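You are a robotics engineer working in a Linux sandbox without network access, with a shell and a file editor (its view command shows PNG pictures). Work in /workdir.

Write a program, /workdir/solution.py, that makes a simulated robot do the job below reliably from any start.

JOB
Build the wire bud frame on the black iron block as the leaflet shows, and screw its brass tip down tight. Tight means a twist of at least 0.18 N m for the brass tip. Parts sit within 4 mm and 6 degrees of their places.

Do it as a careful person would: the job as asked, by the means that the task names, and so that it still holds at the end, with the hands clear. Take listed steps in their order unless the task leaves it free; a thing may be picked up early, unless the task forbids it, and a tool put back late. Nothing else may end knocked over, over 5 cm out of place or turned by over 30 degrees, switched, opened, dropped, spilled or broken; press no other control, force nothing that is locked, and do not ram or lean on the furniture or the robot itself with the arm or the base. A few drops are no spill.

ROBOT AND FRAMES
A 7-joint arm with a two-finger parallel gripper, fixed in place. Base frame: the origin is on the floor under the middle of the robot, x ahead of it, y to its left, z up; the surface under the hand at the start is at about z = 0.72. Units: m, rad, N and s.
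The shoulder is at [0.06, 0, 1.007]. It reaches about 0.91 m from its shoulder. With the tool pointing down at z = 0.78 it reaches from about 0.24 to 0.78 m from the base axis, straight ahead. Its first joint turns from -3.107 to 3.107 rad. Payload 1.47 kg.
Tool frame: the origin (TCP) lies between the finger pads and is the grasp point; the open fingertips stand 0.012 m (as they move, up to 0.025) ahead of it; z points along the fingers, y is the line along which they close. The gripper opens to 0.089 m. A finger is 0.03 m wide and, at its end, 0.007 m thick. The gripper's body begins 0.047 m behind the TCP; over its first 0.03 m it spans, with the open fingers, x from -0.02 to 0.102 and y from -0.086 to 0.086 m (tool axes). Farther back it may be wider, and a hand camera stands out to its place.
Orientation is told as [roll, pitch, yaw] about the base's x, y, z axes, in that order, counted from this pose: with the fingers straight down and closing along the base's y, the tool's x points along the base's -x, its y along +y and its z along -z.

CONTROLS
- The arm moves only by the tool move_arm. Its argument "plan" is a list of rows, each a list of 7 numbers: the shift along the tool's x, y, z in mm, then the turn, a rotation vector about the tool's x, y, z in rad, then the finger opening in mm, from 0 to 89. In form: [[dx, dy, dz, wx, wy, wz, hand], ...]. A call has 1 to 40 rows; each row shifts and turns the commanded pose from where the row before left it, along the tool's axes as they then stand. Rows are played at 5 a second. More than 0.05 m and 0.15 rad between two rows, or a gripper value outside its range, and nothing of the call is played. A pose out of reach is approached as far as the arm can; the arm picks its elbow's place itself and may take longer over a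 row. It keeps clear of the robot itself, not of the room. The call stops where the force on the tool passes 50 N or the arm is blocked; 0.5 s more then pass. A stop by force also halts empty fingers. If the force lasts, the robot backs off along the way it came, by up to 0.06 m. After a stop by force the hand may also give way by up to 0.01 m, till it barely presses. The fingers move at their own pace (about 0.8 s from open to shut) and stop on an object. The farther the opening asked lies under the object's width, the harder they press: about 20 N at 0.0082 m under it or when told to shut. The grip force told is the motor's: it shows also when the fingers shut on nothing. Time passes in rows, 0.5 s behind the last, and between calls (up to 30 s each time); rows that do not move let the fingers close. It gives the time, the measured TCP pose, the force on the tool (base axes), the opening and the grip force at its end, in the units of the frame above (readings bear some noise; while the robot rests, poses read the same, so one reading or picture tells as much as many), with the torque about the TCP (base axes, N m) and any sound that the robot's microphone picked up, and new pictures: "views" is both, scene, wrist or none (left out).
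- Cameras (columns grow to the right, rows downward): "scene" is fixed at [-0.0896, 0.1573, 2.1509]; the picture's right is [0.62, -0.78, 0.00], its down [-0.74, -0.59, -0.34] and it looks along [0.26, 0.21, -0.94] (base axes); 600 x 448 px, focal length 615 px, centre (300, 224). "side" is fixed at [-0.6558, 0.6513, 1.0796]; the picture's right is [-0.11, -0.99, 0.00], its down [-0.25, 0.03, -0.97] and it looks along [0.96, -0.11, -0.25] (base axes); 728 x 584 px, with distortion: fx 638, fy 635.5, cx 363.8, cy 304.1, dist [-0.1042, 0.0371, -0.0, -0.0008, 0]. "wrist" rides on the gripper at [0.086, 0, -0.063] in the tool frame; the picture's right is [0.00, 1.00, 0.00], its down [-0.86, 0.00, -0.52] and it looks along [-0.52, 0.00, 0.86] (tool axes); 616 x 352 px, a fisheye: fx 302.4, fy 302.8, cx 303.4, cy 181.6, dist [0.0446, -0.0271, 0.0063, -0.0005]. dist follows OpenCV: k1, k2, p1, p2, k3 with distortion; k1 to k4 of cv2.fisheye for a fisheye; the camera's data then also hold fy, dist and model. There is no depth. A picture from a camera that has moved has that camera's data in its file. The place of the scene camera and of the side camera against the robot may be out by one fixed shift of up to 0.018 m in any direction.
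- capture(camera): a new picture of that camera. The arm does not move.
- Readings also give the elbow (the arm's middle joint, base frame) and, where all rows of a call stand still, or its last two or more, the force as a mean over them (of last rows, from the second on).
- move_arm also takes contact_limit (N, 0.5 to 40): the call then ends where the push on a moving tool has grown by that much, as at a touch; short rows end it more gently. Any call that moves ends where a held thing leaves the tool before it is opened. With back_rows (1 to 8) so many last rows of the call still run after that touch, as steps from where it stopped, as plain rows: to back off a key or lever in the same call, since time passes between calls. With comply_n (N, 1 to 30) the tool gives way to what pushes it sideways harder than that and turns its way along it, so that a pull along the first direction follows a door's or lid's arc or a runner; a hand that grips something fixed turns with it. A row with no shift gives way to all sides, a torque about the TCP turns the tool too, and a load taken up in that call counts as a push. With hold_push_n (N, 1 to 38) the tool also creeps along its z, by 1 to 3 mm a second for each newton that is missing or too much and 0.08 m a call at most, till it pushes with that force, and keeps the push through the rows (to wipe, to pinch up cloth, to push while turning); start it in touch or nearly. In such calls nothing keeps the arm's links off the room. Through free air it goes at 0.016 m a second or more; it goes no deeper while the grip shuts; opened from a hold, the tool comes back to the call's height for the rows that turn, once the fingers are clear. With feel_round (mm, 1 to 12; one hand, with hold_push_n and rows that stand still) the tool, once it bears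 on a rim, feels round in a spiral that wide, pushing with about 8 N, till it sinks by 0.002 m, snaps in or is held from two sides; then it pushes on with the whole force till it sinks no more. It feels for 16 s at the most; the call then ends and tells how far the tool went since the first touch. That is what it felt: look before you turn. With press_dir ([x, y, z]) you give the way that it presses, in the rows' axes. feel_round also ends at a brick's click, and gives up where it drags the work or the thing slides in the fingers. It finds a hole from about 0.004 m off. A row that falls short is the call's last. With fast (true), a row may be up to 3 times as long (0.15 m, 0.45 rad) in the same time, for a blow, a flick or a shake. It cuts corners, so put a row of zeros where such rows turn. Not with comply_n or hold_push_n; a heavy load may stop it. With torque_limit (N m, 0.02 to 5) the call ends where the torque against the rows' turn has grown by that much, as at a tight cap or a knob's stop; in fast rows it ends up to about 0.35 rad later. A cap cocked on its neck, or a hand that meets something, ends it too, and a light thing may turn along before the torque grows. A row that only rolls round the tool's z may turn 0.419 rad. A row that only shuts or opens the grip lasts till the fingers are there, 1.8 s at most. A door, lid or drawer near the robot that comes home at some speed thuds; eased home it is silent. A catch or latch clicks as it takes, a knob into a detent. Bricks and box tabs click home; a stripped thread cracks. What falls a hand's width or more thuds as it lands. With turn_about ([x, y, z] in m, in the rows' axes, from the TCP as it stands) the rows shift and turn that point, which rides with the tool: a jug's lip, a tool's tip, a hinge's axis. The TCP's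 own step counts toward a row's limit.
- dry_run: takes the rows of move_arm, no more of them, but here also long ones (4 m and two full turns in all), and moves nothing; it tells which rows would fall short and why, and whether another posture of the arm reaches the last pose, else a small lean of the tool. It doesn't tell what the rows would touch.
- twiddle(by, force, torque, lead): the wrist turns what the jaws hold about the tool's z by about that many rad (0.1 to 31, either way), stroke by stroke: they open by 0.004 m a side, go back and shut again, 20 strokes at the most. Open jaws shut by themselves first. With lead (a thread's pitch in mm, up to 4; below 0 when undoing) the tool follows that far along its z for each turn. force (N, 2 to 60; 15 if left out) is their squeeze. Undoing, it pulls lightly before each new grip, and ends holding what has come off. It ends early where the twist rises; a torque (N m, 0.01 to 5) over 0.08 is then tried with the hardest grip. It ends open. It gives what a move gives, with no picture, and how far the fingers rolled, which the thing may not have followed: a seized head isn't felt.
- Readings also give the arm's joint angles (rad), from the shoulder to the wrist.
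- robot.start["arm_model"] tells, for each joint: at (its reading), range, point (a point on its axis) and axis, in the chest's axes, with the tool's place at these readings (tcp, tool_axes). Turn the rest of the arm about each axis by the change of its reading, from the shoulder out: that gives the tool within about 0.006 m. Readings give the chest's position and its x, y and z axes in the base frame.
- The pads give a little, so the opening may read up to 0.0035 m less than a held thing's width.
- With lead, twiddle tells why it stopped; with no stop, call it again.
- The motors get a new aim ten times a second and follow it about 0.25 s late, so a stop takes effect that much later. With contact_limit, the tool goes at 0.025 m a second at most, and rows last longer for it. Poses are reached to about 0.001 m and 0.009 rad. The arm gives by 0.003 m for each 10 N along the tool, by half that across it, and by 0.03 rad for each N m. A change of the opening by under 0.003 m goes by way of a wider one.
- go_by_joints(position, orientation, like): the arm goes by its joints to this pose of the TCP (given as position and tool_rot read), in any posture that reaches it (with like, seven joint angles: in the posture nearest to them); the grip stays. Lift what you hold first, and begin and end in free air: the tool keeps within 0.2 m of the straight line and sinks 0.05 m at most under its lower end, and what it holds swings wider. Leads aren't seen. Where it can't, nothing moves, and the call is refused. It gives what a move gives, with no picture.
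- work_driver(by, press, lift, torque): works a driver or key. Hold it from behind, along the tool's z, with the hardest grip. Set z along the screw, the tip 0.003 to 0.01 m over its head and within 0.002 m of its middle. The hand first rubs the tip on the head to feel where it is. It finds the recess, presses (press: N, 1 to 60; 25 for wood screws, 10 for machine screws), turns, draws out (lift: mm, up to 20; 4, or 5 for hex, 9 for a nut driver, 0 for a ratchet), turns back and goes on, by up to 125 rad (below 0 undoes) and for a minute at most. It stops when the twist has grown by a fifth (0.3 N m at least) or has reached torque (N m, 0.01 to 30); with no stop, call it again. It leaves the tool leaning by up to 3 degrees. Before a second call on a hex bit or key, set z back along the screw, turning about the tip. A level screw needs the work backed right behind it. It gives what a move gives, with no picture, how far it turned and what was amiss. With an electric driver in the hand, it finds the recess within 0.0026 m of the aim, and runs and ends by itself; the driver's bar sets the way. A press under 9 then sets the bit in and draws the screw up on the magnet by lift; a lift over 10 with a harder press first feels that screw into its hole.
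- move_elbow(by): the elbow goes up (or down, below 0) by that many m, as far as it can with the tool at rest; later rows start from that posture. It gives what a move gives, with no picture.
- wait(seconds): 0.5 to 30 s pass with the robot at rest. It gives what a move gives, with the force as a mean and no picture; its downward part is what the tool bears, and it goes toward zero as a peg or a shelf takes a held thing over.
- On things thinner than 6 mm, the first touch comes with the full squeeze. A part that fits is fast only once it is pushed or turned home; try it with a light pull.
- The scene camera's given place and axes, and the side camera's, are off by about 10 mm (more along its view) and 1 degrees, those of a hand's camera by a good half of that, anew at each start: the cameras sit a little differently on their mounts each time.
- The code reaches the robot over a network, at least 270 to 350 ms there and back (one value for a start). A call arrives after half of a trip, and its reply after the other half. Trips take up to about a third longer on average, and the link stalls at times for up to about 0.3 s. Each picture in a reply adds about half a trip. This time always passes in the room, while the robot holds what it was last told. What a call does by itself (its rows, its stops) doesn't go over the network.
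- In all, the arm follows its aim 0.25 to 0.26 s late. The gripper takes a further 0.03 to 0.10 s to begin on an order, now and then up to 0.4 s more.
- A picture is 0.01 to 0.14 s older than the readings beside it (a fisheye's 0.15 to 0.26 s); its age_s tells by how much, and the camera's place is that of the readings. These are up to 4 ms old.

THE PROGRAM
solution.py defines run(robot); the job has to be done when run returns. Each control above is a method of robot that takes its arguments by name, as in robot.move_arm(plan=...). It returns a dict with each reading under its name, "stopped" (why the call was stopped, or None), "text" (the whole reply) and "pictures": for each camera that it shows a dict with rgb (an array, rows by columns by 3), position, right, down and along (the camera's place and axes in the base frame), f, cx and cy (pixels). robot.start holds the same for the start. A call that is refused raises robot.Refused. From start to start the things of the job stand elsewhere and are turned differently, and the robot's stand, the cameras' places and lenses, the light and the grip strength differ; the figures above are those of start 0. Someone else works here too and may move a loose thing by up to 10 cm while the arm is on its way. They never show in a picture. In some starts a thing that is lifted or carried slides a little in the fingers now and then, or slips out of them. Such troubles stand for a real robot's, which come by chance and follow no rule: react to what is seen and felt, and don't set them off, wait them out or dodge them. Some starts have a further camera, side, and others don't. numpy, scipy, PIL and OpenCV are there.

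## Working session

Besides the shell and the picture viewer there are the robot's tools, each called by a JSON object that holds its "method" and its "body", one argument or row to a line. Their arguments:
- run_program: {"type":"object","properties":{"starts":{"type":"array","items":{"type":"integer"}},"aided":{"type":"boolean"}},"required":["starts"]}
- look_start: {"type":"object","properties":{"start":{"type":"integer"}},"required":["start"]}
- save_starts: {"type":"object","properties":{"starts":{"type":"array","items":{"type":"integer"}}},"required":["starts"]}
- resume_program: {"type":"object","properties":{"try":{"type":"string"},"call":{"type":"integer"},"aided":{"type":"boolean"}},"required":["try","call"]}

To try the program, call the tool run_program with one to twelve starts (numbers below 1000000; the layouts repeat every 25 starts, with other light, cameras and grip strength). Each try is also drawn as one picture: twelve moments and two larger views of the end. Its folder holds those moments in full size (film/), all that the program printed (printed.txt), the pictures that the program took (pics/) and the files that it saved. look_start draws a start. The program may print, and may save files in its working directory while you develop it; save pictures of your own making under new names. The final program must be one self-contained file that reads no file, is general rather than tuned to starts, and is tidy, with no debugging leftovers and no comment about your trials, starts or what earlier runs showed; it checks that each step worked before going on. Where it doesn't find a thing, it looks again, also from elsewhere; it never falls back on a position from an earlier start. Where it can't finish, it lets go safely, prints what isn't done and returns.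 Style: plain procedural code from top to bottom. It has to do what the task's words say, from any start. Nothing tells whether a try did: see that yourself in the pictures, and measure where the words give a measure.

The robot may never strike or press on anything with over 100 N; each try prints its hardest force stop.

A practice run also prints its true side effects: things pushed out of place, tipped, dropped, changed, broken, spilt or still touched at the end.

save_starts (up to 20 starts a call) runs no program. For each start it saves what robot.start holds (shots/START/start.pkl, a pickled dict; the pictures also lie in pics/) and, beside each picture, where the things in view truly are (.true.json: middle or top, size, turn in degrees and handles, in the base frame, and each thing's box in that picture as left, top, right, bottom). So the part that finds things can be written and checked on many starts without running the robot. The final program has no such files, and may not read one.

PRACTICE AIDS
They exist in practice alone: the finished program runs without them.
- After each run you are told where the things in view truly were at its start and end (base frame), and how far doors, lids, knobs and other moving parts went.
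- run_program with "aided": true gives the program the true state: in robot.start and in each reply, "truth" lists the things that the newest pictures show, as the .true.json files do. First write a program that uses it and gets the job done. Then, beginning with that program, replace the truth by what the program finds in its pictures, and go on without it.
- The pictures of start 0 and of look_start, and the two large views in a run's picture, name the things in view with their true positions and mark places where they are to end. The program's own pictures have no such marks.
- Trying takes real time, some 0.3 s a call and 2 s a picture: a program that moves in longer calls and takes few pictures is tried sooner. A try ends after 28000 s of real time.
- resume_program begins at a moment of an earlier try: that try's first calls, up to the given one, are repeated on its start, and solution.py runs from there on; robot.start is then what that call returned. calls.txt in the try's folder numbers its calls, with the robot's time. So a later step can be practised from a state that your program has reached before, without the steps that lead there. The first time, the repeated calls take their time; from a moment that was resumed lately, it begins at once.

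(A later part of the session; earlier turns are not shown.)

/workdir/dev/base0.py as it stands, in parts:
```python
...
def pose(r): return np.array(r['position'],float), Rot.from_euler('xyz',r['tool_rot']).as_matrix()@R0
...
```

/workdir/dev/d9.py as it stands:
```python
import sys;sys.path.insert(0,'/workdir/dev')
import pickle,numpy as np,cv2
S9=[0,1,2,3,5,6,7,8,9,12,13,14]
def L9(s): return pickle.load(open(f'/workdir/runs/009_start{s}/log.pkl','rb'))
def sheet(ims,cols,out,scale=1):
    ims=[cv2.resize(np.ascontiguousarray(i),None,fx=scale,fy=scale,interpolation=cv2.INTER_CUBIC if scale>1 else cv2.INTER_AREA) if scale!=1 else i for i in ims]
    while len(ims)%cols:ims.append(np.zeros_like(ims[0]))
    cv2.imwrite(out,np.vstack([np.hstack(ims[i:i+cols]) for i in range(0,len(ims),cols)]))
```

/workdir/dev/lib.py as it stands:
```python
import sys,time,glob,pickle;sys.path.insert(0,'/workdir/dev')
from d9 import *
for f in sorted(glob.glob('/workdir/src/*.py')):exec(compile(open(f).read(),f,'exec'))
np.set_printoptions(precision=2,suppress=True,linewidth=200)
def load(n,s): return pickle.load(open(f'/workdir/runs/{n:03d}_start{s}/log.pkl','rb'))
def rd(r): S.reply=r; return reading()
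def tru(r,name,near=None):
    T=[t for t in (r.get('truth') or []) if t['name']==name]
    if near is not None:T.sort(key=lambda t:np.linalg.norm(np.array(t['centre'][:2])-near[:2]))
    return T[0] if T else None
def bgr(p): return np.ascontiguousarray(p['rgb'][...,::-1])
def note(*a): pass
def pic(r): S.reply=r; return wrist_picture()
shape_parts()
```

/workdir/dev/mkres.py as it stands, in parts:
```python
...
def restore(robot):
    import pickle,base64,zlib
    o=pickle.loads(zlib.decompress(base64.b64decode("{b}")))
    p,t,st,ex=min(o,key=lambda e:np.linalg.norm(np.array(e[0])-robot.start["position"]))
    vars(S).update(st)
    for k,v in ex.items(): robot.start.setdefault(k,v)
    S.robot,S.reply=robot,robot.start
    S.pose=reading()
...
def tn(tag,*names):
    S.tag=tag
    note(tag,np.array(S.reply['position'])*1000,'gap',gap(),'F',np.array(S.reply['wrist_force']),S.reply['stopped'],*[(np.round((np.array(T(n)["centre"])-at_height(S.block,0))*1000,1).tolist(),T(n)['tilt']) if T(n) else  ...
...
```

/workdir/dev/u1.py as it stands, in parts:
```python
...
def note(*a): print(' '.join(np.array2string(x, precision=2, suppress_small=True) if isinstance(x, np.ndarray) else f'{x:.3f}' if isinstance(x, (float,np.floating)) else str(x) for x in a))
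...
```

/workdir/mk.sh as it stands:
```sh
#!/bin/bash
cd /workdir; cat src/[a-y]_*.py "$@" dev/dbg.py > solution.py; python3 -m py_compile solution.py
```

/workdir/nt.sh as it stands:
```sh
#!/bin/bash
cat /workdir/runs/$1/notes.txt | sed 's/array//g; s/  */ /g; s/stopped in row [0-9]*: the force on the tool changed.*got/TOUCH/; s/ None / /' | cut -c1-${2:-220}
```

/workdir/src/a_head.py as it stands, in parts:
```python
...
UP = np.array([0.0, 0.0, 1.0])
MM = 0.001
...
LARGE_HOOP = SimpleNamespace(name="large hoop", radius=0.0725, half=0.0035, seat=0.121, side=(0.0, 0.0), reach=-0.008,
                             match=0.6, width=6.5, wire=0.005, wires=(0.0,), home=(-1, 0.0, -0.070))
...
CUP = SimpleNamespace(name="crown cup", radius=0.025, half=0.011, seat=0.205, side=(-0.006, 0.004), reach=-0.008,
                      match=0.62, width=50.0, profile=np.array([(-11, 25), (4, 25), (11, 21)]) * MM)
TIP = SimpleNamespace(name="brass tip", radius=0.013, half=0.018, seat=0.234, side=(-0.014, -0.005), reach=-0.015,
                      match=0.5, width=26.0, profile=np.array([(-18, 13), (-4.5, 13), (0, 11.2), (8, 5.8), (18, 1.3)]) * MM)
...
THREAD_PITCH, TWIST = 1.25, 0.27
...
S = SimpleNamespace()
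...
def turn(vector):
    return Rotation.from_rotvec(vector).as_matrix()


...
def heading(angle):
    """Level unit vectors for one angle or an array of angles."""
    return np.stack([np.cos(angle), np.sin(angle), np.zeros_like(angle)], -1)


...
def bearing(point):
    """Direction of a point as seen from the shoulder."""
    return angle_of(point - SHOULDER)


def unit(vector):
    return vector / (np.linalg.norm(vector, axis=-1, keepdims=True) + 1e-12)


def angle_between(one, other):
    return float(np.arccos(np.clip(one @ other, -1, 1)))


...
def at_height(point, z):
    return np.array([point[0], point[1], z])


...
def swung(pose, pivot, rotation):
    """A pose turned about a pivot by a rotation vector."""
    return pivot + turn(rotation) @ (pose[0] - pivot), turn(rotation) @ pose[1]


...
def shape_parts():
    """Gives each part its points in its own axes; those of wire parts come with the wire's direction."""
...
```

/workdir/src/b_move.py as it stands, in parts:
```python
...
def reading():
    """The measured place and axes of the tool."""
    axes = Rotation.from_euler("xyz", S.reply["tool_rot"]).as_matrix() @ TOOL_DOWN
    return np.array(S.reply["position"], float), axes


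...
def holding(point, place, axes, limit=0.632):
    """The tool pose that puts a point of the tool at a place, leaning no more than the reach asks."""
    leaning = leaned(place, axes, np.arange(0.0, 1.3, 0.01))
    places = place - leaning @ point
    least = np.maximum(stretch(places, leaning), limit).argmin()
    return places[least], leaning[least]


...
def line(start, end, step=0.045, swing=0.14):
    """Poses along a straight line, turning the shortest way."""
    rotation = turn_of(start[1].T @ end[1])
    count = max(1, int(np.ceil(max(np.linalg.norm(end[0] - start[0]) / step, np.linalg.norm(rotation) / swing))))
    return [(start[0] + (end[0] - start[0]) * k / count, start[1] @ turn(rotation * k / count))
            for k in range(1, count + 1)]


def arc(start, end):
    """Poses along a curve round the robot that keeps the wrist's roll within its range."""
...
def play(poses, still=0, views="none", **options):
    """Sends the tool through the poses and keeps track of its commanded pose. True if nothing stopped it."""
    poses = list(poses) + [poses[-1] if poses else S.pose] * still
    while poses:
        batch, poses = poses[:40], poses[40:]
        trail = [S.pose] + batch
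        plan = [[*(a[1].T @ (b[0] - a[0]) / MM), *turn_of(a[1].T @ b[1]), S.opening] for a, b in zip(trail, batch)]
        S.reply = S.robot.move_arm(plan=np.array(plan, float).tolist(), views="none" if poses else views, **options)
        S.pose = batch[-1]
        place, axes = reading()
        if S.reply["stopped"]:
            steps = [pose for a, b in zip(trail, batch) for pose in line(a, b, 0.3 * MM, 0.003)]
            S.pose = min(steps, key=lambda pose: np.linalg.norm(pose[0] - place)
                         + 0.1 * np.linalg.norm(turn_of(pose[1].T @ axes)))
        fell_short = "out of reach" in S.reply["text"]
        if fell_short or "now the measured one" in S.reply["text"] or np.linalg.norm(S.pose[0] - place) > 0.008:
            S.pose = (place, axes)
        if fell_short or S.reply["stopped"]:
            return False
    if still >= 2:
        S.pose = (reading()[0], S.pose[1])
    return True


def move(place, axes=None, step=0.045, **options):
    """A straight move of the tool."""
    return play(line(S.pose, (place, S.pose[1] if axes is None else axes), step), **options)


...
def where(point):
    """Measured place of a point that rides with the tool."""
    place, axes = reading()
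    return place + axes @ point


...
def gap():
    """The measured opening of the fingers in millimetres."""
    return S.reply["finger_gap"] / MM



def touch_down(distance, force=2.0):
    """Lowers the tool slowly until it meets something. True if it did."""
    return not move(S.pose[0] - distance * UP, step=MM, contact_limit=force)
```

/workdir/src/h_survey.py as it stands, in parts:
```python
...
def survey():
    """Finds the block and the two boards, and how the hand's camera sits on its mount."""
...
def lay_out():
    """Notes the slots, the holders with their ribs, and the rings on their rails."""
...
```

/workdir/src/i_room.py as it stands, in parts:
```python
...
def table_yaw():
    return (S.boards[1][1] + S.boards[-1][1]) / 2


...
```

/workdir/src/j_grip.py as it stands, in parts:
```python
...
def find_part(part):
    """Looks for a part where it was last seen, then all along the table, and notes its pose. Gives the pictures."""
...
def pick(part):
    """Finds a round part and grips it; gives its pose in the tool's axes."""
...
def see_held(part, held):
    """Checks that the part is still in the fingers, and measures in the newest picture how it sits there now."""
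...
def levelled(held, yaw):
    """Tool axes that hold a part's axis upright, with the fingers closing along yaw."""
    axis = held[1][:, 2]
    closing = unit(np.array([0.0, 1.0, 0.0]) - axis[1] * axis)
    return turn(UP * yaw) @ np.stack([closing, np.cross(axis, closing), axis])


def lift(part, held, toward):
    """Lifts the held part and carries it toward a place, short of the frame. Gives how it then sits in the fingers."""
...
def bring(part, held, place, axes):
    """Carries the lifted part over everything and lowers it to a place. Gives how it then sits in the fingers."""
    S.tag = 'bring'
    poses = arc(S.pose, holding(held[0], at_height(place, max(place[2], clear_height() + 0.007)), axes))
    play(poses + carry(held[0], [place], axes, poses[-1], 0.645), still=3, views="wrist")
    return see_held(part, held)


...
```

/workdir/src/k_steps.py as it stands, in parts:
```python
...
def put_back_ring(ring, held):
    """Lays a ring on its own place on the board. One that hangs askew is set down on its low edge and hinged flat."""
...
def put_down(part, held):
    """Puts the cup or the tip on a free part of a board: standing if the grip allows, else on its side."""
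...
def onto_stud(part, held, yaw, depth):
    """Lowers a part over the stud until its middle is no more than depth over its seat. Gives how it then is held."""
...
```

```bash
cd /workdir && python3 - <<'E'
def sub(f,a,b,cnt=1):
    s=open(f).read(); assert a in s,(f,a); open(f,'w').write(s.replace(a,b,cnt))
sub('src/b_move.py','''    poses = list(poses) + [poses[-1] if poses else S.pose] * still
''','''    poses = [step for pair in zip([S.pose, *poses], poses) for step in line(*pair, 0.0495, 0.149)]
    poses += [poses[-1] if poses else S.pose] * still
''')
E
cat > dev/x8.py <<'E'
def run(robot):
    restore(robot); shape_parts()
    tn('start','brass tip')
    top=S.pose
    for k in range(4):
        poses=[swung(S.pose,S.block,-UP*0.14*j) for j in range(1,5)]
        play(poses,hold_push_n=4.0,views='wrist');S.pose=reading()
        tn('turned','brass tip');note(S.reply['ft_torque'],S.reply['text'].splitlines()[-1][:100])
        p=S.pose[0]
        move(p+0.004*UP,step=MM,contact_limit=4.0,views='wrist')
        tn('pulled','brass tip')
        touch_down(0.008,3.0)
    S.reply = S.robot.twiddle(by=5.0, force=15.0, torque=TWIST, lead=THREAD_PITCH);S.pose, S.opening = reading(), gap()
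    play([],2,views='wrist')
    tn('tw','brass tip')
E
python3 dev/mkres.py dev/x8.py 19:14:270 19:1:227
```

```text
019_start14 call 271
019_start1 call 228
```

{"method": "resume_program", "body": {
  "try": "019_start14",
  "call": 271,
  "aided": true
}}

```text
start 14: the program ran to its end; ended at 788 s after 14 calls; force stops 1, the hardest at 50 N; side effects: none; picture: runs/020_start14/film.png
truly, at the start (base frame, m): iron block middle [0.53, -0.089, 0.848], turned -17.0 degrees; wire rib middle [0.518, 0.062, 0.846], turned 0.0 degrees; wire rib middle [0.517, 0.104, 0.846], turned 0.0 degrees; wire rib middle [0.517, 0.146, 0.846], turned 0.0 degrees; wire rib middle [0.517, 0.188, 0.846], turned 0.0 degrees; wire rib middle [0.52, -0.219, 0.846], turned -1.0 degrees; wire rib middle [0.519, -0.261, 0.846], turned -1.0 degrees; wire rib middle [0.519, -0.303, 0.846], turned -1.0 degrees; wire rib middle [0.518, -0.345, 0.846], turned -1.0 degrees; woven wire band middle [0.525, 0.306, 0.74], turned -90.0 degrees; large twisted hoop middle [0.525, -0.462, 0.744], turned -91.0 degrees; small twisted hoop middle [0.525, 0.306, 0.744], turned -90.0 degrees; crown cup middle [0.462, -0.632, 0.731], turned 21.0 degrees; brass tip middle [0.603, -0.667, 0.738], turned -93.0 degrees; parts board middle [0.526, -0.382, 0.733], turned -91.0 degrees
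truly, at the end (base frame, m): iron block middle [0.53, -0.089, 0.848], turned -17.0 degrees; wire rib middle [0.579, -0.064, 0.843], turned 28.0 degrees; wire rib middle [0.546, -0.036, 0.843], turned 74.0 degrees; wire rib middle [0.505, -0.04, 0.843], turned 118.0 degrees; wire rib middle [0.478, -0.073, 0.843], turned 163.0 degrees; wire rib middle [0.584, -0.103, 0.843], turned -17.0 degrees; wire rib middle [0.557, -0.137, 0.843], turned -62.0 degrees; wire rib middle [0.515, -0.142, 0.843], turned -107.0 degrees; wire rib middle [0.481, -0.114, 0.843], turned -152.0 degrees; woven wire band middle [0.528, -0.089, 0.813], turned -110.0 degrees; large twisted hoop middle [0.528, -0.089, 0.871], turned -66.0 degrees; small twisted hoop middle [0.527, -0.089, 0.916], turned -145.0 degrees; crown cup middle [0.462, -0.633, 0.731], turned 23.0 degrees; brass tip middle [0.603, -0.667, 0.738], turned -93.0 degrees
```

{"method": "resume_program", "body": {
  "try": "019_start1",
  "call": 228,
  "aided": true
}}

```text
start 1: the program ran to its end; ended at 680 s after 14 calls; force stops 0; side effects: none; picture: runs/021_start1/film.png
truly, at the start (base frame, m): iron block middle [0.463, 0.337, 0.848], turned -54.0 degrees; wire rib middle [0.348, 0.447, 0.846], turned 44.0 degrees; wire rib middle [0.319, 0.477, 0.846], turned 44.0 degrees; wire rib middle [0.29, 0.507, 0.846], turned 44.0 degrees; wire rib middle [0.261, 0.537, 0.846], turned 44.0 degrees; wire rib middle [0.57, 0.233, 0.846], turned 43.0 degrees; wire rib middle [0.599, 0.202, 0.846], turned 43.0 degrees; wire rib middle [0.627, 0.171, 0.846], turned 43.0 degrees; wire rib middle [0.656, 0.14, 0.846], turned 43.0 degrees; woven wire band middle [0.184, 0.627, 0.74],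 turned -46.0 degrees; large twisted hoop middle [0.741, 0.061, 0.744], turned -47.0 degrees; small twisted hoop middle [0.184, 0.627, 0.744], turned -46.0 degrees; crown cup middle [0.734, 0.068, 0.74], turned -47.0 degrees; brass tip middle [0.751, 0.338, 0.738], turned -162.0 degrees; long piece of binding wire middle [0.469, 0.533, 0.721]; parts board middle [0.687, 0.119, 0.733], turned -47.0 degrees
truly, at the end (base frame, m): iron block middle [0.463, 0.337, 0.848], turned -54.0 degrees; wire rib middle [0.47, 0.392, 0.843], turned 81.0 degrees; wire rib middle [0.43, 0.382, 0.843], turned 126.0 degrees; wire rib middle [0.409, 0.349, 0.843], turned 171.0 degrees; wire rib middle [0.418, 0.305, 0.843], turned -144.0 degrees; wire rib middle [0.506, 0.372, 0.843], turned 36.0 degrees; wire rib middle [0.518, 0.331, 0.843], turned -9.0 degrees; wire rib middle [0.494, 0.291, 0.843], turned -54.0 degrees; wire rib middle [0.452, 0.283, 0.843], turned -99.0 degrees; woven wire band middle [0.184, 0.627, 0.74], turned -46.0 degrees; large twisted hoop middle [0.741, 0.061, 0.744], turned -47.0 degrees; small twisted hoop middle [0.184, 0.627, 0.744], turned -46.0 degrees; crown cup middle [0.586, 0.216, 0.758], turned -1.0 degrees; brass tip middle [0.751, 0.338, 0.738], turned -162.0 degrees; parts board middle [0.247, 0.563, 0.733], turned -46.0 degrees; long piece of binding wire middle [0.469, 0.533, 0.721]
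```

```bash
cd /workdir; ./nt.sh 021_start1 200; ./nt.sh 020_start14 200 | head -3
```

```text
[0|649] start [ 437.9 141.7 1002.3] gap 14.100 F [ 0.4 0.5 -0.7] ([288.0, 0.7, 738.0], 0)
[1|651] turned [336.9 184.7 995.5] gap 14.100 F [-0.1 0.3 -0.4] ([288.0, 0.7, 738.0], 0)
[1|651] [-0.01, -0.01, 0.01] chest axes: [[1.0, 0.0, 0.0], [0.0, 1.0, 0.0], [0.0, 0.0, 1.0]]
[2|653] pulled [337.7 184.6 999. ] gap 14.100 F [-0.2 0.5 0.1] ([288.0, 0.7, 738.0], 0)
[4|658] turned [274.7 274.1 985.2] gap 14.100 F [-0.9 -0.1 -0.7] ([288.0, 0.7, 738.0], 0)
[4|658] [0.03, 0.04, 0.01] chest axes: [[1.0, 0.0, 0.0], [0.0, 1.0, 0.0], [0.0, 0.0, 1.0]]
[5|660] pulled [274.3 274.1 988.6] gap 14.100 F [0.6 0.9 0.4] ([288.0, 0.7, 738.0], 0)
[7|664] turned [269.3 384.1 975. ] gap 14.100 F [ 0.5 0.3 -0.1] ([288.0, 0.7, 738.0], 0)
[7|664] [-0.08, 0.02, 0.02] chest axes: [[1.0, 0.0, -0.0001], [0.0, 1.0, -0.0001], [0.0001, 0.0001, 1.0]]
[8|666] pulled [268.9 383.2 978.1] gap 14.100 F [-0.1 0.5 -0.3] ([288.0, 0.7, 738.0], 0)
[10|671] turned [322.5 480.2 965.2] gap 14.100 F [-0.4 0. 0.1] ([288.0, 0.7, 738.0], 0)
[10|671] [-0.02, 0.02, 0.03] chest axes: [[1.0, 0.0, 0.0], [0.0, 1.0, 0.0], [0.0, 0.0, 1.0]]
[11|673] pulled [322.1 479.1 968.7] gap 14.100 F [-0.1 0.1 1. ] ([288.0, 0.7, 738.0], 0)
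[14|680] tw [322.6 479.5 960.5] gap 0.000 F [-0.4 0.3 -0.1] ([288.0, 0.7, 738.0], 0)
[0|755] start [ 467.9 -596.1 1084.8] gap 13.800 F [-0.2 0.1 0.4] ([73.1, -578.1, 738.0], 0)
[1|758] turned [ 213.2 -488.3 1068.4] gap 13.800 F [ 1. -1. -0.1] ([73.1, -578.1, 738.0], 0)
[1|758] [-0.05, -0.02, 0.01] stops so far: 1, the hardest at 50 N
```

```bash
cd /workdir && cat > dev/xb.py <<'E'

def T(name):
    return next((t for t in S.reply.get('truth') or [] if t['name']==name),None)
def tn(tag,*names):
    S.tag=tag
    note(tag,np.array(S.reply['position'])*1000,'gap',gap(),'F',np.array(S.reply['wrist_force']),S.reply['stopped'],*[(np.round((np.array(T(n)["centre"])-at_height(S.block,0))*1000,1).tolist(),T(n)['tilt']) if T(n) else None for n in names])
def begin(robot):
    S.robot, S.reply, S.opening, S.mount, S.poses = robot, robot.start, 89.0, np.zeros(6), {}
    S.pose = reading()
    shape_parts(); survey(); lay_out()
E
cat > dev/x9.py <<'E'
_gc=grip_choices
def grip_choices(part,centre,axis):
    if part is not LARGE_HOOP:
        yield from _gc(part,centre,axis);return
    first = unit(np.cross(axis, UP if axis[2] < 0.999 else heading(table_yaw())))
    for angle in np.arange(36) * np.pi / 18:
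        closing = turn(axis * angle) @ first
        square = np.stack([np.cross(closing, -axis), closing, -axis], 1)
        for side in (-1,1):
            yield centre + side * part.radius * closing, square @ turn([side * S.outward, 0, 0]), 0.0, 1+side * closing @ heading(bearing(centre))
def run(robot):
    begin(robot); find_small_parts_()
    H='large twisted hoop'
    for S.outward in (0.0,0.25,0.12,-0.12,0.0,0.4):
        held=pick(LARGE_HOOP)
        try:
            held=lift(LARGE_HOOP,held,S.block);tn('EXP %.2f lift'%S.outward,H)
            a=S.pose
            for k in range(2):
                b=holding(held[0],at_height(S.block,1.03),turn(UP*0.8)@a[1])
                play(arc(S.pose,b)+arc(b,a),still=3,views='wrist');tn('EXP shake',H)
            held=see_held(LARGE_HOOP,held)
            put_back_ring(LARGE_HOOP,held)
        except Lost:
            note('EXP LOST');S.poses[LARGE_HOOP.name] = where(held[0]), np.eye(3)
    for n in range(4):
        held=pick(TIP);held=lift(TIP,held,S.block)
        if angle_between(held[1][:, 2], -UP) < .05:break
        put_down(TIP,held)
    yaw=bearing(S.block)-np.pi/2+1.5
    for rep in range(3):
        held=bring(TIP,held,S.block+0.257*UP,levelled(held,yaw))
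        held=onto_stud(TIP,held,yaw,0.009)
        tn('EXP start','brass tip')
        for k in range(5):
            poses=[swung(S.pose,S.block,-UP*0.14*j) for j in range(1,5)]
            play(poses,hold_push_n=4.0,views='wrist');S.pose=reading()
            tn('EXP turned','brass tip')
            move(S.pose[0]+0.004*UP,step=MM,contact_limit=4.0,views='wrist')
            tn('EXP pulled','brass tip')
            touch_down(0.008,3.0)
        play([swung(S.pose,S.block,UP*0.14*j) for j in range(1,24)],views='wrist')
        move(S.pose[0]+0.02*UP,step=2*MM,contact_limit=5.0,views='wrist');tn('EXP off','brass tip')
        if S.reply['stopped']:break
def find_small_parts_():
    for part in (CUP, TIP): find_part(part)
E
./mk.sh dev/xb.py dev/x9.py
```

```text
(no output)
```

{"method": "run_program", "body": {
  "starts": [8,9,10],
  "aided": true
}}

```text
start 8: the program ran to its end; ended at 532 s after 138 calls; force stops 0; side effects: none; picture: runs/022_start8/film.png
truly, at the start (base frame, m): iron block middle [0.561, 0.388, 0.848], turned -47.0 degrees; wire rib middle [0.419, 0.432, 0.846], turned 42.0 degrees; wire rib middle [0.391, 0.463, 0.846], turned 42.0 degrees; wire rib middle [0.363, 0.494, 0.846], turned 42.0 degrees; wire rib middle [0.335, 0.525, 0.846], turned 42.0 degrees; wire rib middle [0.628, 0.25, 0.846], turned 45.0 degrees; wire rib middle [0.658, 0.22, 0.846], turned 45.0 degrees; wire rib middle [0.688, 0.191, 0.846], turned 45.0 degrees; wire rib middle [0.717, 0.161, 0.846], turned 45.0 degrees; woven wire band middle [0.261, 0.618, 0.74], turned -48.0 degrees; large twisted hoop middle [0.805, 0.084, 0.744], turned -45.0 degrees; small twisted hoop middle [0.261, 0.618, 0.744], turned -48.0 degrees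; crown cup middle [0.539, 0.215, 0.736], turned 118.0 degrees; brass tip middle [0.882, -0.057, 0.738], turned 109.0 degrees; parts board middle [0.322, 0.551, 0.733], turned -48.0 degrees
truly, at the end (base frame, m): iron block middle [0.561, 0.388, 0.848], turned -47.0 degrees; wire rib middle [0.419, 0.432, 0.846], turned 42.0 degrees; wire rib middle [0.391, 0.463, 0.846], turned 42.0 degrees; wire rib middle [0.363, 0.494, 0.846], turned 42.0 degrees; wire rib middle [0.335, 0.525, 0.846], turned 42.0 degrees; wire rib middle [0.647, 0.224, 0.846], turned 46.0 degrees; wire rib middle [0.677, 0.195, 0.846], turned 46.0 degrees; wire rib middle [0.708, 0.166, 0.846], turned 46.0 degrees; wire rib middle [0.748, 0.128, 0.846], turned 46.0 degrees; woven wire band middle [0.261, 0.618, 0.74], turned -48.0 degrees; large twisted hoop middle [0.816, 0.064, 0.744], turned -60.0 degrees; small twisted hoop middle [0.261, 0.618, 0.744], turned -48.0 degrees; crown cup middle [0.54, 0.208, 0.731], turned 106.0 degrees; brass tip middle [0.889, -0.061, 0.738], turned 120.0 degrees; parts board middle [0.772, 0.116, 0.733], turned -44.0 degrees; wire S-hook middle [0.912, 0.219, 0.722], turned 120.0 degrees
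Traceback (most recent call last):
  File "solution.py", line 1852, in run
    _run(R)
    ~~~~^^^
  File "solution.py", line 1808, in run
    held=pick(TIP);held=lift(TIP,held,S.block)
                        ~~~~^^^^^^^^^^^^^^^^^^
  File "solution.py", line 1431, in lift
    return see_held(part, held)
  File "solution.py", line 1395, in see_held
    raise Lost
<run_path>.Lost

start 9: the program ran to its end; ended at 590 s after 177 calls; force stops 0; side effects: bud tip is still touched; picture: runs/022_start9/film.png
truly, at the start (base frame, m): iron block middle [0.393, 0.474, 0.848], turned -38.0 degrees; wire rib middle [0.276, 0.584, 0.846], turned 46.0 degrees; wire rib middle [0.246, 0.614, 0.846], turned 46.0 degrees; wire rib middle [0.215, 0.643, 0.846], turned 46.0 degrees; wire rib middle [0.185, 0.672, 0.846], turned 46.0 degrees; wire rib middle [0.487, 0.391, 0.846], turned 45.0 degrees; wire rib middle [0.517, 0.362, 0.846], turned 45.0 degrees; wire rib middle [0.546, 0.332, 0.846], turned 45.0 degrees; wire rib middle [0.576, 0.302, 0.846], turned 45.0 degrees; woven wire band middle [0.106, 0.759, 0.74], turned -44.0 degrees; large twisted hoop middle [0.664, 0.225, 0.744], turned -45.0 degrees; small twisted hoop middle [0.106, 0.759, 0.744], turned -44.0 degrees; crown cup middle [0.519, 0.198, 0.735], turned 129.0 degrees; brass tip middle [0.567, 0.141, 0.738], turned 134.0 degrees; parts board middle [0.607, 0.282, 0.733], turned -45.0 degrees
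truly, at the end (base frame, m): iron block middle [0.393, 0.474, 0.848], turned -38.0 degrees; wire rib middle [0.276, 0.584, 0.846], turned 46.0 degrees; wire rib middle [0.246, 0.614, 0.846], turned 46.0 degrees; wire rib middle [0.215, 0.643, 0.846], turned 46.0 degrees; wire rib middle [0.185, 0.672, 0.846], turned 46.0 degrees; wire rib middle [0.486, 0.392, 0.846], turned 45.0 degrees; wire rib middle [0.516, 0.362, 0.846], turned 45.0 degrees; wire rib middle [0.546, 0.333, 0.846], turned 45.0 degrees; wire rib middle [0.575, 0.303, 0.846], turned 45.0 degrees; woven wire band middle [0.106, 0.759, 0.74], turned -44.0 degrees; large twisted hoop middle [0.658, 0.232, 0.744], turned 163.0 degrees; small twisted hoop middle [0.106, 0.759, 0.744], turned -44.0 degrees; crown cup middle [0.519, 0.198, 0.735], turned 129.0 degrees; brass tip middle [0.392, 0.474, 0.994], turned -92.0 degrees; long piece of binding wire middle [0.399, 0.674, 0.721]; leaflet middle [0.54, 0.742, 0.853], turned -37.0 degrees

start 10: the program ran to its end; ended at 776 s after 189 calls; force stops 0; side effects: none; picture: runs/022_start10/film.png
truly, at the start (base frame, m): iron block middle [0.571, 0.017, 0.848], turned -16.0 degrees; wire rib middle [0.567, 0.16, 0.846], turned -2.0 degrees; wire rib middle [0.568, 0.202, 0.846], turned -2.0 degrees; wire rib middle [0.57, 0.244, 0.846], turned -2.0 degrees; wire rib middle [0.571, 0.286, 0.846], turned -2.0 degrees; wire rib middle [0.578, -0.142, 0.846], turned -2.0 degrees; wire rib middle [0.577, -0.184, 0.846], turned -2.0 degrees; wire rib middle [0.575, -0.226, 0.846], turned -2.0 degrees; wire rib middle [0.574, -0.268, 0.846], turned -2.0 degrees; woven wire band middle [0.584, 0.403, 0.74], turned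 -92.0 degrees; large twisted hoop middle [0.578, -0.385, 0.744], turned -92.0 degrees; small twisted hoop middle [0.584, 0.403, 0.744], turned -92.0 degrees; crown cup middle [0.569, -0.511, 0.736], turned -64.0 degrees; brass tip middle [0.504, -0.181, 0.747], turned 171.0 degrees; parts board middle [0.581, -0.305, 0.733], turned -92.0 degrees; wire S-hook middle [0.75, -0.34, 0.722], turned 75.0 degrees
truly, at the end (base frame, m): iron block middle [0.571, 0.017, 0.848], turned -16.0 degrees; wire rib middle [0.562, 0.15, 0.846], turned -3.0 degrees; wire rib middle [0.563, 0.192, 0.846], turned -3.0 degrees; wire rib middle [0.565, 0.221, 0.846], turned -3.0 degrees; wire rib middle [0.568, 0.276, 0.846], turned -3.0 degrees; wire rib middle [0.554, -0.223, 0.846], turned 3.0 degrees; wire rib middle [0.557, -0.265, 0.846], turned 3.0 degrees; wire rib middle [0.558, -0.294, 0.846], turned 3.0 degrees; wire rib middle [0.562, -0.349, 0.846], turned 3.0 degrees; woven wire band middle [0.582, 0.392, 0.74], turned -93.0 degrees; large twisted hoop middle [0.581, -0.341, 0.803], turned -33.0 degrees; small twisted hoop middle [0.582, 0.392, 0.744], turned -93.0 degrees; crown cup middle [0.574, -0.577, 0.737], turned -58.0 degrees; brass tip middle [0.629, 0.212, 0.747], turned -21.0 degrees; long piece of binding wire middle [0.709, 0.145, 0.721]; leaflet middle [0.863, 0.09, 0.853], turned -81.0 degrees
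Traceback (most recent call last):
  File "solution.py", line 1852, in run
    _run(R)
    ~~~~^^^
  File "solution.py", line 1813, in run
    held=bring(TIP,held,S.block+0.257*UP,levelled(held,yaw))
  File "solution.py", line 1439, in bring
    return see_held(part, held)
  File "solution.py", line 1395, in see_held
    raise Lost
<run_path>.Lost
```

```bash
cd /workdir && for s in 8 9 10; do echo == $s; ./nt.sh 022_start$s 400 | grep "EXP\|Error\|stereo large\|Unfin" | sed 's/\[[^]]*\] gap/gap/; s/stereo large hoop \([0-9.]*\).*\(\[[^]]*\]\)$/st \1 \2/; s/EXP //' | cut -d' ' -f2- | awk '/shake|lift/{printf "%s %s g%s %s | ",$1,($2=="lift")?"":"",($2=="lift")?$4:$3,$NF; next} {print}' | cut -c1-150 | head -32; done
```

```text
== 8
st 0.850 [-0.01 0.01 1. ]
0.00  g7.500 0) | shake  g7.500 1) | shake  g7.500 0) | st 0.832 [ 0.01 -0. 1. ]
0.25  g6.400 1) | shake  g6.400 2) | shake  g6.400 3) | st 0.867 [-0. 0.01 1. ]
0.12  g7.100 1) | shake  g7.100 1) | shake  g7.100 1) | st 0.869 [ 0.01 -0. 1. ]
-0.12  g7.600 0) | shake  g7.600 0) | shake  g7.600 0) | st 0.857 [ 0. -0. 1.]
0.00  g6.400 0) | shake  g6.400 1) | shake  g6.400 0) | st 0.847 [-0. 0. 1.]
0.40  g5.300 63) | shake  g5.300 73) | shake  g5.300 71) | 
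== 9
st 0.873 [-0.01 0.02 1. ]
0.00  g7.200 0) | shake  g7.200 0) | shake  g7.200 0) | st 0.850 [-0. 0. 1.]
0.25  g7.400 0) | shake  g7.400 1) | shake  g7.400 1) | st 0.860 [-0.03 -0. 1. ]
0.12  g6.500 0) | shake  g6.500 1) | shake  g6.500 1) | st 0.856 [0.01 0. 1. ]
-0.12  g7.000 0) | shake  g7.000 0) | shake  g7.000 0) | st 0.862 [-0. -0. 1.]
0.00  g7.100 0) | shake  g7.100 1) | shake  g7.100 1) | st 0.866 [-0.02 -0. 1. ]
0.40  g6.200 1) | shake  g6.200 1) | shake  g6.200 2) | start gap 25.600 F [-0.4 0.8 0.6] TOUCH ([-0.3, 0.1, 991.0], 0)
turned gap 25.600 F [-0.3 0.3 3.5] ([-0.3, 0.1, 991.0], 0)
pulled gap 25.600 F [ 0.5 0.9 -3.4] ([-0.3, 0.1, 991.0], 0)
turned gap 25.600 F [-0.6 -0.6 3. ] ([-0.3, 0.1, 991.0], 0)
pulled gap 25.600 F [-0.5 0.2 0. ] TOUCH ([-0.3, 0.1, 991.0], 0)
turned gap 25.600 F [-1.7 -4. 2.7] ([-0.3, 0.1, 991.0], 0)
pulled gap 25.600 F [-0.2 0.9 0.4] TOUCH ([-0.3, 0.1, 991.0], 0)
turned gap 25.600 F [-1.9 -4.3 3.4] ([-0.3, 0.1, 991.0], 0)
pulled gap 25.600 F [-0.2 -0.2 -0.2] TOUCH ([-0.3, 0.1, 991.0], 0)
turned gap 25.600 F [-3.1 -2.2 2.9] ([-0.3, 0.1, 991.0], 0)
pulled gap 25.600 F [-2.2 -2.5 -0.8] TOUCH ([-0.3, 0.1, 991.0], 0)
off gap 25.600 F [ 0.7 0.2 -0.6] ([0.7, 0.1, 1011.0], 0)
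start gap 25.600 F [ 0.8 -1.2 -0.3] TOUCH ([-0.3, 0.1, 991.0], 0)
turned gap 25.600 F [ 1.5 -1.8 3. ] ([-0.3, 0.1, 991.0], 0)
pulled gap 25.600 F [ 0.8 0.1 -3.5] ([-0.3, 0.1, 991.0], 0)
turned gap 25.600 F [ 1.3 -3.5 3. ] ([-0.3, 0.1, 991.0], 0)
pulled gap 25.600 F [ 1.5 -1.6 -3.6] ([-0.3, 0.1, 991.0], 0)
turned gap 25.600 F [ 3.2 -0.6 3.5] ([-0.3, 0.1, 991.0], 0)
pulled gap 25.600 F [ 3. 1.8 -1.8] ([-0.3, 0.1, 991.0], 0)
turned gap 25.600 F [ 1.9 -0.6 3.2] ([-0.3, 0.1, 991.0], 0)
pulled gap 25.600 F [0.9 0.5 0.2] TOUCH ([-0.3, 0.1, 991.0], 0)
turned gap 25.600 F [2.3 0.1 3.2] ([-0.3, 0.1, 991.0], 0)
pulled gap 25.600 F [ 2.7 -1. -2.5] ([-0.3, 0.1, 991.0], 0)
off gap 25.600 F [0.4 0. 0.6] TOUCH ([-1.3, 0.1, 995.0], 0)
== 10
st 0.887 [-0.02 0.01 1. ]
0.00  g6.400 0) | shake  g6.400 0) | shake  g6.400 0) | st 0.892 [0. 0.01 1. ]
0.25  g7.300 0) | shake  g7.300 1) | shake  g7.300 1) | st 0.902 [0. 0. 1.]
0.12  g6.500 0) | shake  g6.500 1) | shake  g6.500 1) | st 0.884 [0. 0. 1.]
-0.12  g7.000 0) | shake  g7.000 0) | shake  g7.000 0) | st 0.890 [-0.01 0.01 1. ]
0.00  g7.500 0) | shake  g7.500 0) | shake  g7.500 0) | st 0.902 [0. 0.01 1. ]
0.40  g5.200 54) | shake  g5.200 60) | shake  g5.200 64) | 
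```

```bash
cd /workdir && cat > dev/u7.py <<'E'
exec(open('dev/lib.py').read())
L=load(int(sys.argv[1]),int(sys.argv[2]));a,b=int(sys.argv[3]),int(sys.argv[4])
for i,r in list(enumerate(L))[a:b]:
    o=[]
    for n in sys.argv[5:]:
        t=tru(r,n)
        if t and r.get('pictures'):o.append((np.round(np.array(t['centre'])*1000).astype(int).tolist(),t['tilt']))
    print(i,r['tag'],r['call'][0][:4],len(r['call'][1].get('plan',[])),np.round(np.array(r['position'])*1000,1),np.array(r['wrist_force']),'g%.1f'%(r['finger_gap']*1000),(r['stopped'] or '')[10:45],o,*[l for l in r['text'].splitlines() if 'heard' in l])
E
./nt.sh 022_start8 200 | grep -A14 "0.40 lift" | cut -c1-170; python3 dev/u7.py 22 8 112 138 "large twisted hoop" "parts board" | cut -c1-190
```

```text
[111|432] EXP 0.40 lift [ 643.2 160.2 1040.1] gap 5.300 F [-0.6 0.5 -1.3] ([105.2, -196.6, 961.0], 63)
[112|439] EXP shake [ 642. 161.5 1044.9] gap 5.300 F [-1.1 0.6 -2. ] ([98.2, -204.6, 962.0], 73)
[113|443] EXP shake [ 643.3 160.2 1036.9] gap 5.300 F [-0.2 0.8 -0.1] ([101.2, -204.6, 955.0], 71)
[113|443] held large hoop 0.489 0.489 moved [-7.86 9.26 -0.89] [-7.14 0.03 -0.01] 5.300
[113|443] setting large hoop 3.476 [797.68 91.48 743.31] roll -0.932
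[114|449] held large hoop 0.598 0.598 moved [-4.3 9.1 1.68] [-7.88 -0.01 -0.6 ] 5.500
[120|465] stereo brass tip 0.883 [881.98 -55.76 739.81] [884.38 -61.08 739.06] [-0.02 -0.07 1. ]
[120|465] refit brass tip 0.883 0.877 tilt 4.528 [-0.53 -0.9 1.14]
[120|465] plan brass tip cost 8.497 6.762 gap [3.13] lean 0.500 0.500 roll -0.038
[122|477] refit brass tip 0.819 0.815 tilt 2.629 [ 0.37 -0.28 0.63]
[122|477] hover brass tip 0.692 [885.04 -60.24 737.92] [0. 0. 1.]
[122|477] plan brass tip cost 8.140 6.762 gap [3.12] lean 0.500 0.500 roll -0.038
[123|481] refit brass tip 0.778 0.772 tilt 2.845 [-0.14 -0.35 0.52]
[123|481] hover brass tip 0.644 [885.07 -60.36 737.99] [0. 0. 1.]
[123|481] plan brass tip cost 8.150 6.762 gap [3.18] lean 0.500 0.500 roll -0.038
112 EXP shake move 17 [ 643.3  160.2 1036.9] [-0.2  0.8 -0.1] g5.3  [([662, 183, 955], 71), ([749, 141, 733], 0)]
113 bring move 13 [837.  133.9 918.4] [ 0.4  1.  -0.8] g5.5  [([851, 134, 833], 85), ([772, 116, 733], 0)]
114 hinge move 15 [836.5 134.  916.7] [ 0.2 -0.1 -0.5] g5.5  []
115 release move 3 [836.5 134.  917.5] [-0.6  0.6 -0.5] g19.0  []
116 release move 2 [830.1 134.3 947.1] [-0.1  0.  -0.5] g19.0  []
117 release move 2 [ 832.   135.1 1015.6] [-0.5  0.5  0.3] g19.0  []
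118 stereo move 10 [ 775.6 -154.1 1014.7] [-0.9 -1.   1.1] g10.2  [([816, 64, 744], 0), ([772, 116, 733], 0)]
119 stereo move 21 [ 820.2   18.5 1019. ] [ 0.4  0.  -0.3] g10.2  [([816, 64, 744], 0), ([772, 116, 733], 0)]
120 hover move 7 [ 881.1  -62.3 1039.7] [-0.8  0.4  0.5] g48.1  []
121 hover move 7 [881.7 -61.3 882.5] [ 0.5 -0.5 -0.7] g48.1  [([816, 64, 744], 0), ([772, 116, 733], 0)]
122 hover move 6 [882.2 -59.4 802. ] [0.5 0.  0.3] g48.1  [([816, 64, 744], 0), ([772, 116, 733], 0)]
123 reach move 1 [881.1 -59.8 785.8] [-0.8  0.2 -1. ] g48.1  []
124 reach move 1 [881.6 -58.2 756.6] [ 0.5 -0.3  1.8] g48.1  row 1: the force on the tool chang []
125 reach move 7 [ 881.6  -60.3 1016.9] [-0.5 -0.1  0. ] g48.1  []
126 stereo move 10 [ 822.8   16.3 1017.3] [ 0.2  0.8 -0.1] g9.8  [([816, 64, 744], 0), ([772, 116, 733], 0)]
127 stereo move 21 [ 767.9 -161.9 1017.3] [ 0.6 -0.1 -0.1] g9.8  [([816, 64, 744], 0), ([772, 116, 733], 0)]
128 hover move 1 [ 768.6 -162.9 1018.1] [-0.6  0.   0.8] g48.0  []
129 hover move 10 [ 881.1  -59.3 1037.3] [-0.3 -0.1 -0.1] g48.0  []
130 hover move 7 [882.5 -60.1 879.2] [-0.3  0.8  0.4] g48.0  [([816, 64, 744], 0), ([772, 116, 733], 0)]
131 hover move 4 [ 881.8  -59.  1023.2] [-0.3  0.6 -0.9] g48.0  []
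132 hover move 4 [ 880.4  -58.1 1042.6] [ 0.2 -0.9  0.3] g48.0  []
133 hover move 9 [882.9 -59.7 806.7] [ 0.2 -0.3  0.2] g48.0  [([816, 64, 744], 0), ([772, 116, 733], 0)]
134 reach move 1 [881.6 -60.5 785.2] [ 0.3 -0.2 -0.7] g48.0  []
135 reach move 1 [880.9 -60.4 756.3] [0.6 0.2 1. ] g48.0  row 1: the force on the tool chang []
136 shut move 3 [881.3 -60.3 758.2] [0.2 0.6 3.2] g26.1  [([816, 64, 743], 0), ([772, 116, 733], 0)]
137 carry move 23 [879.1 -59.3 773.2] [-0.3 -0.3  0. ] g13.8  row 4: the held thing left the too [([816, 64, 744], 0), ([772, 116, 733], 0)]
```

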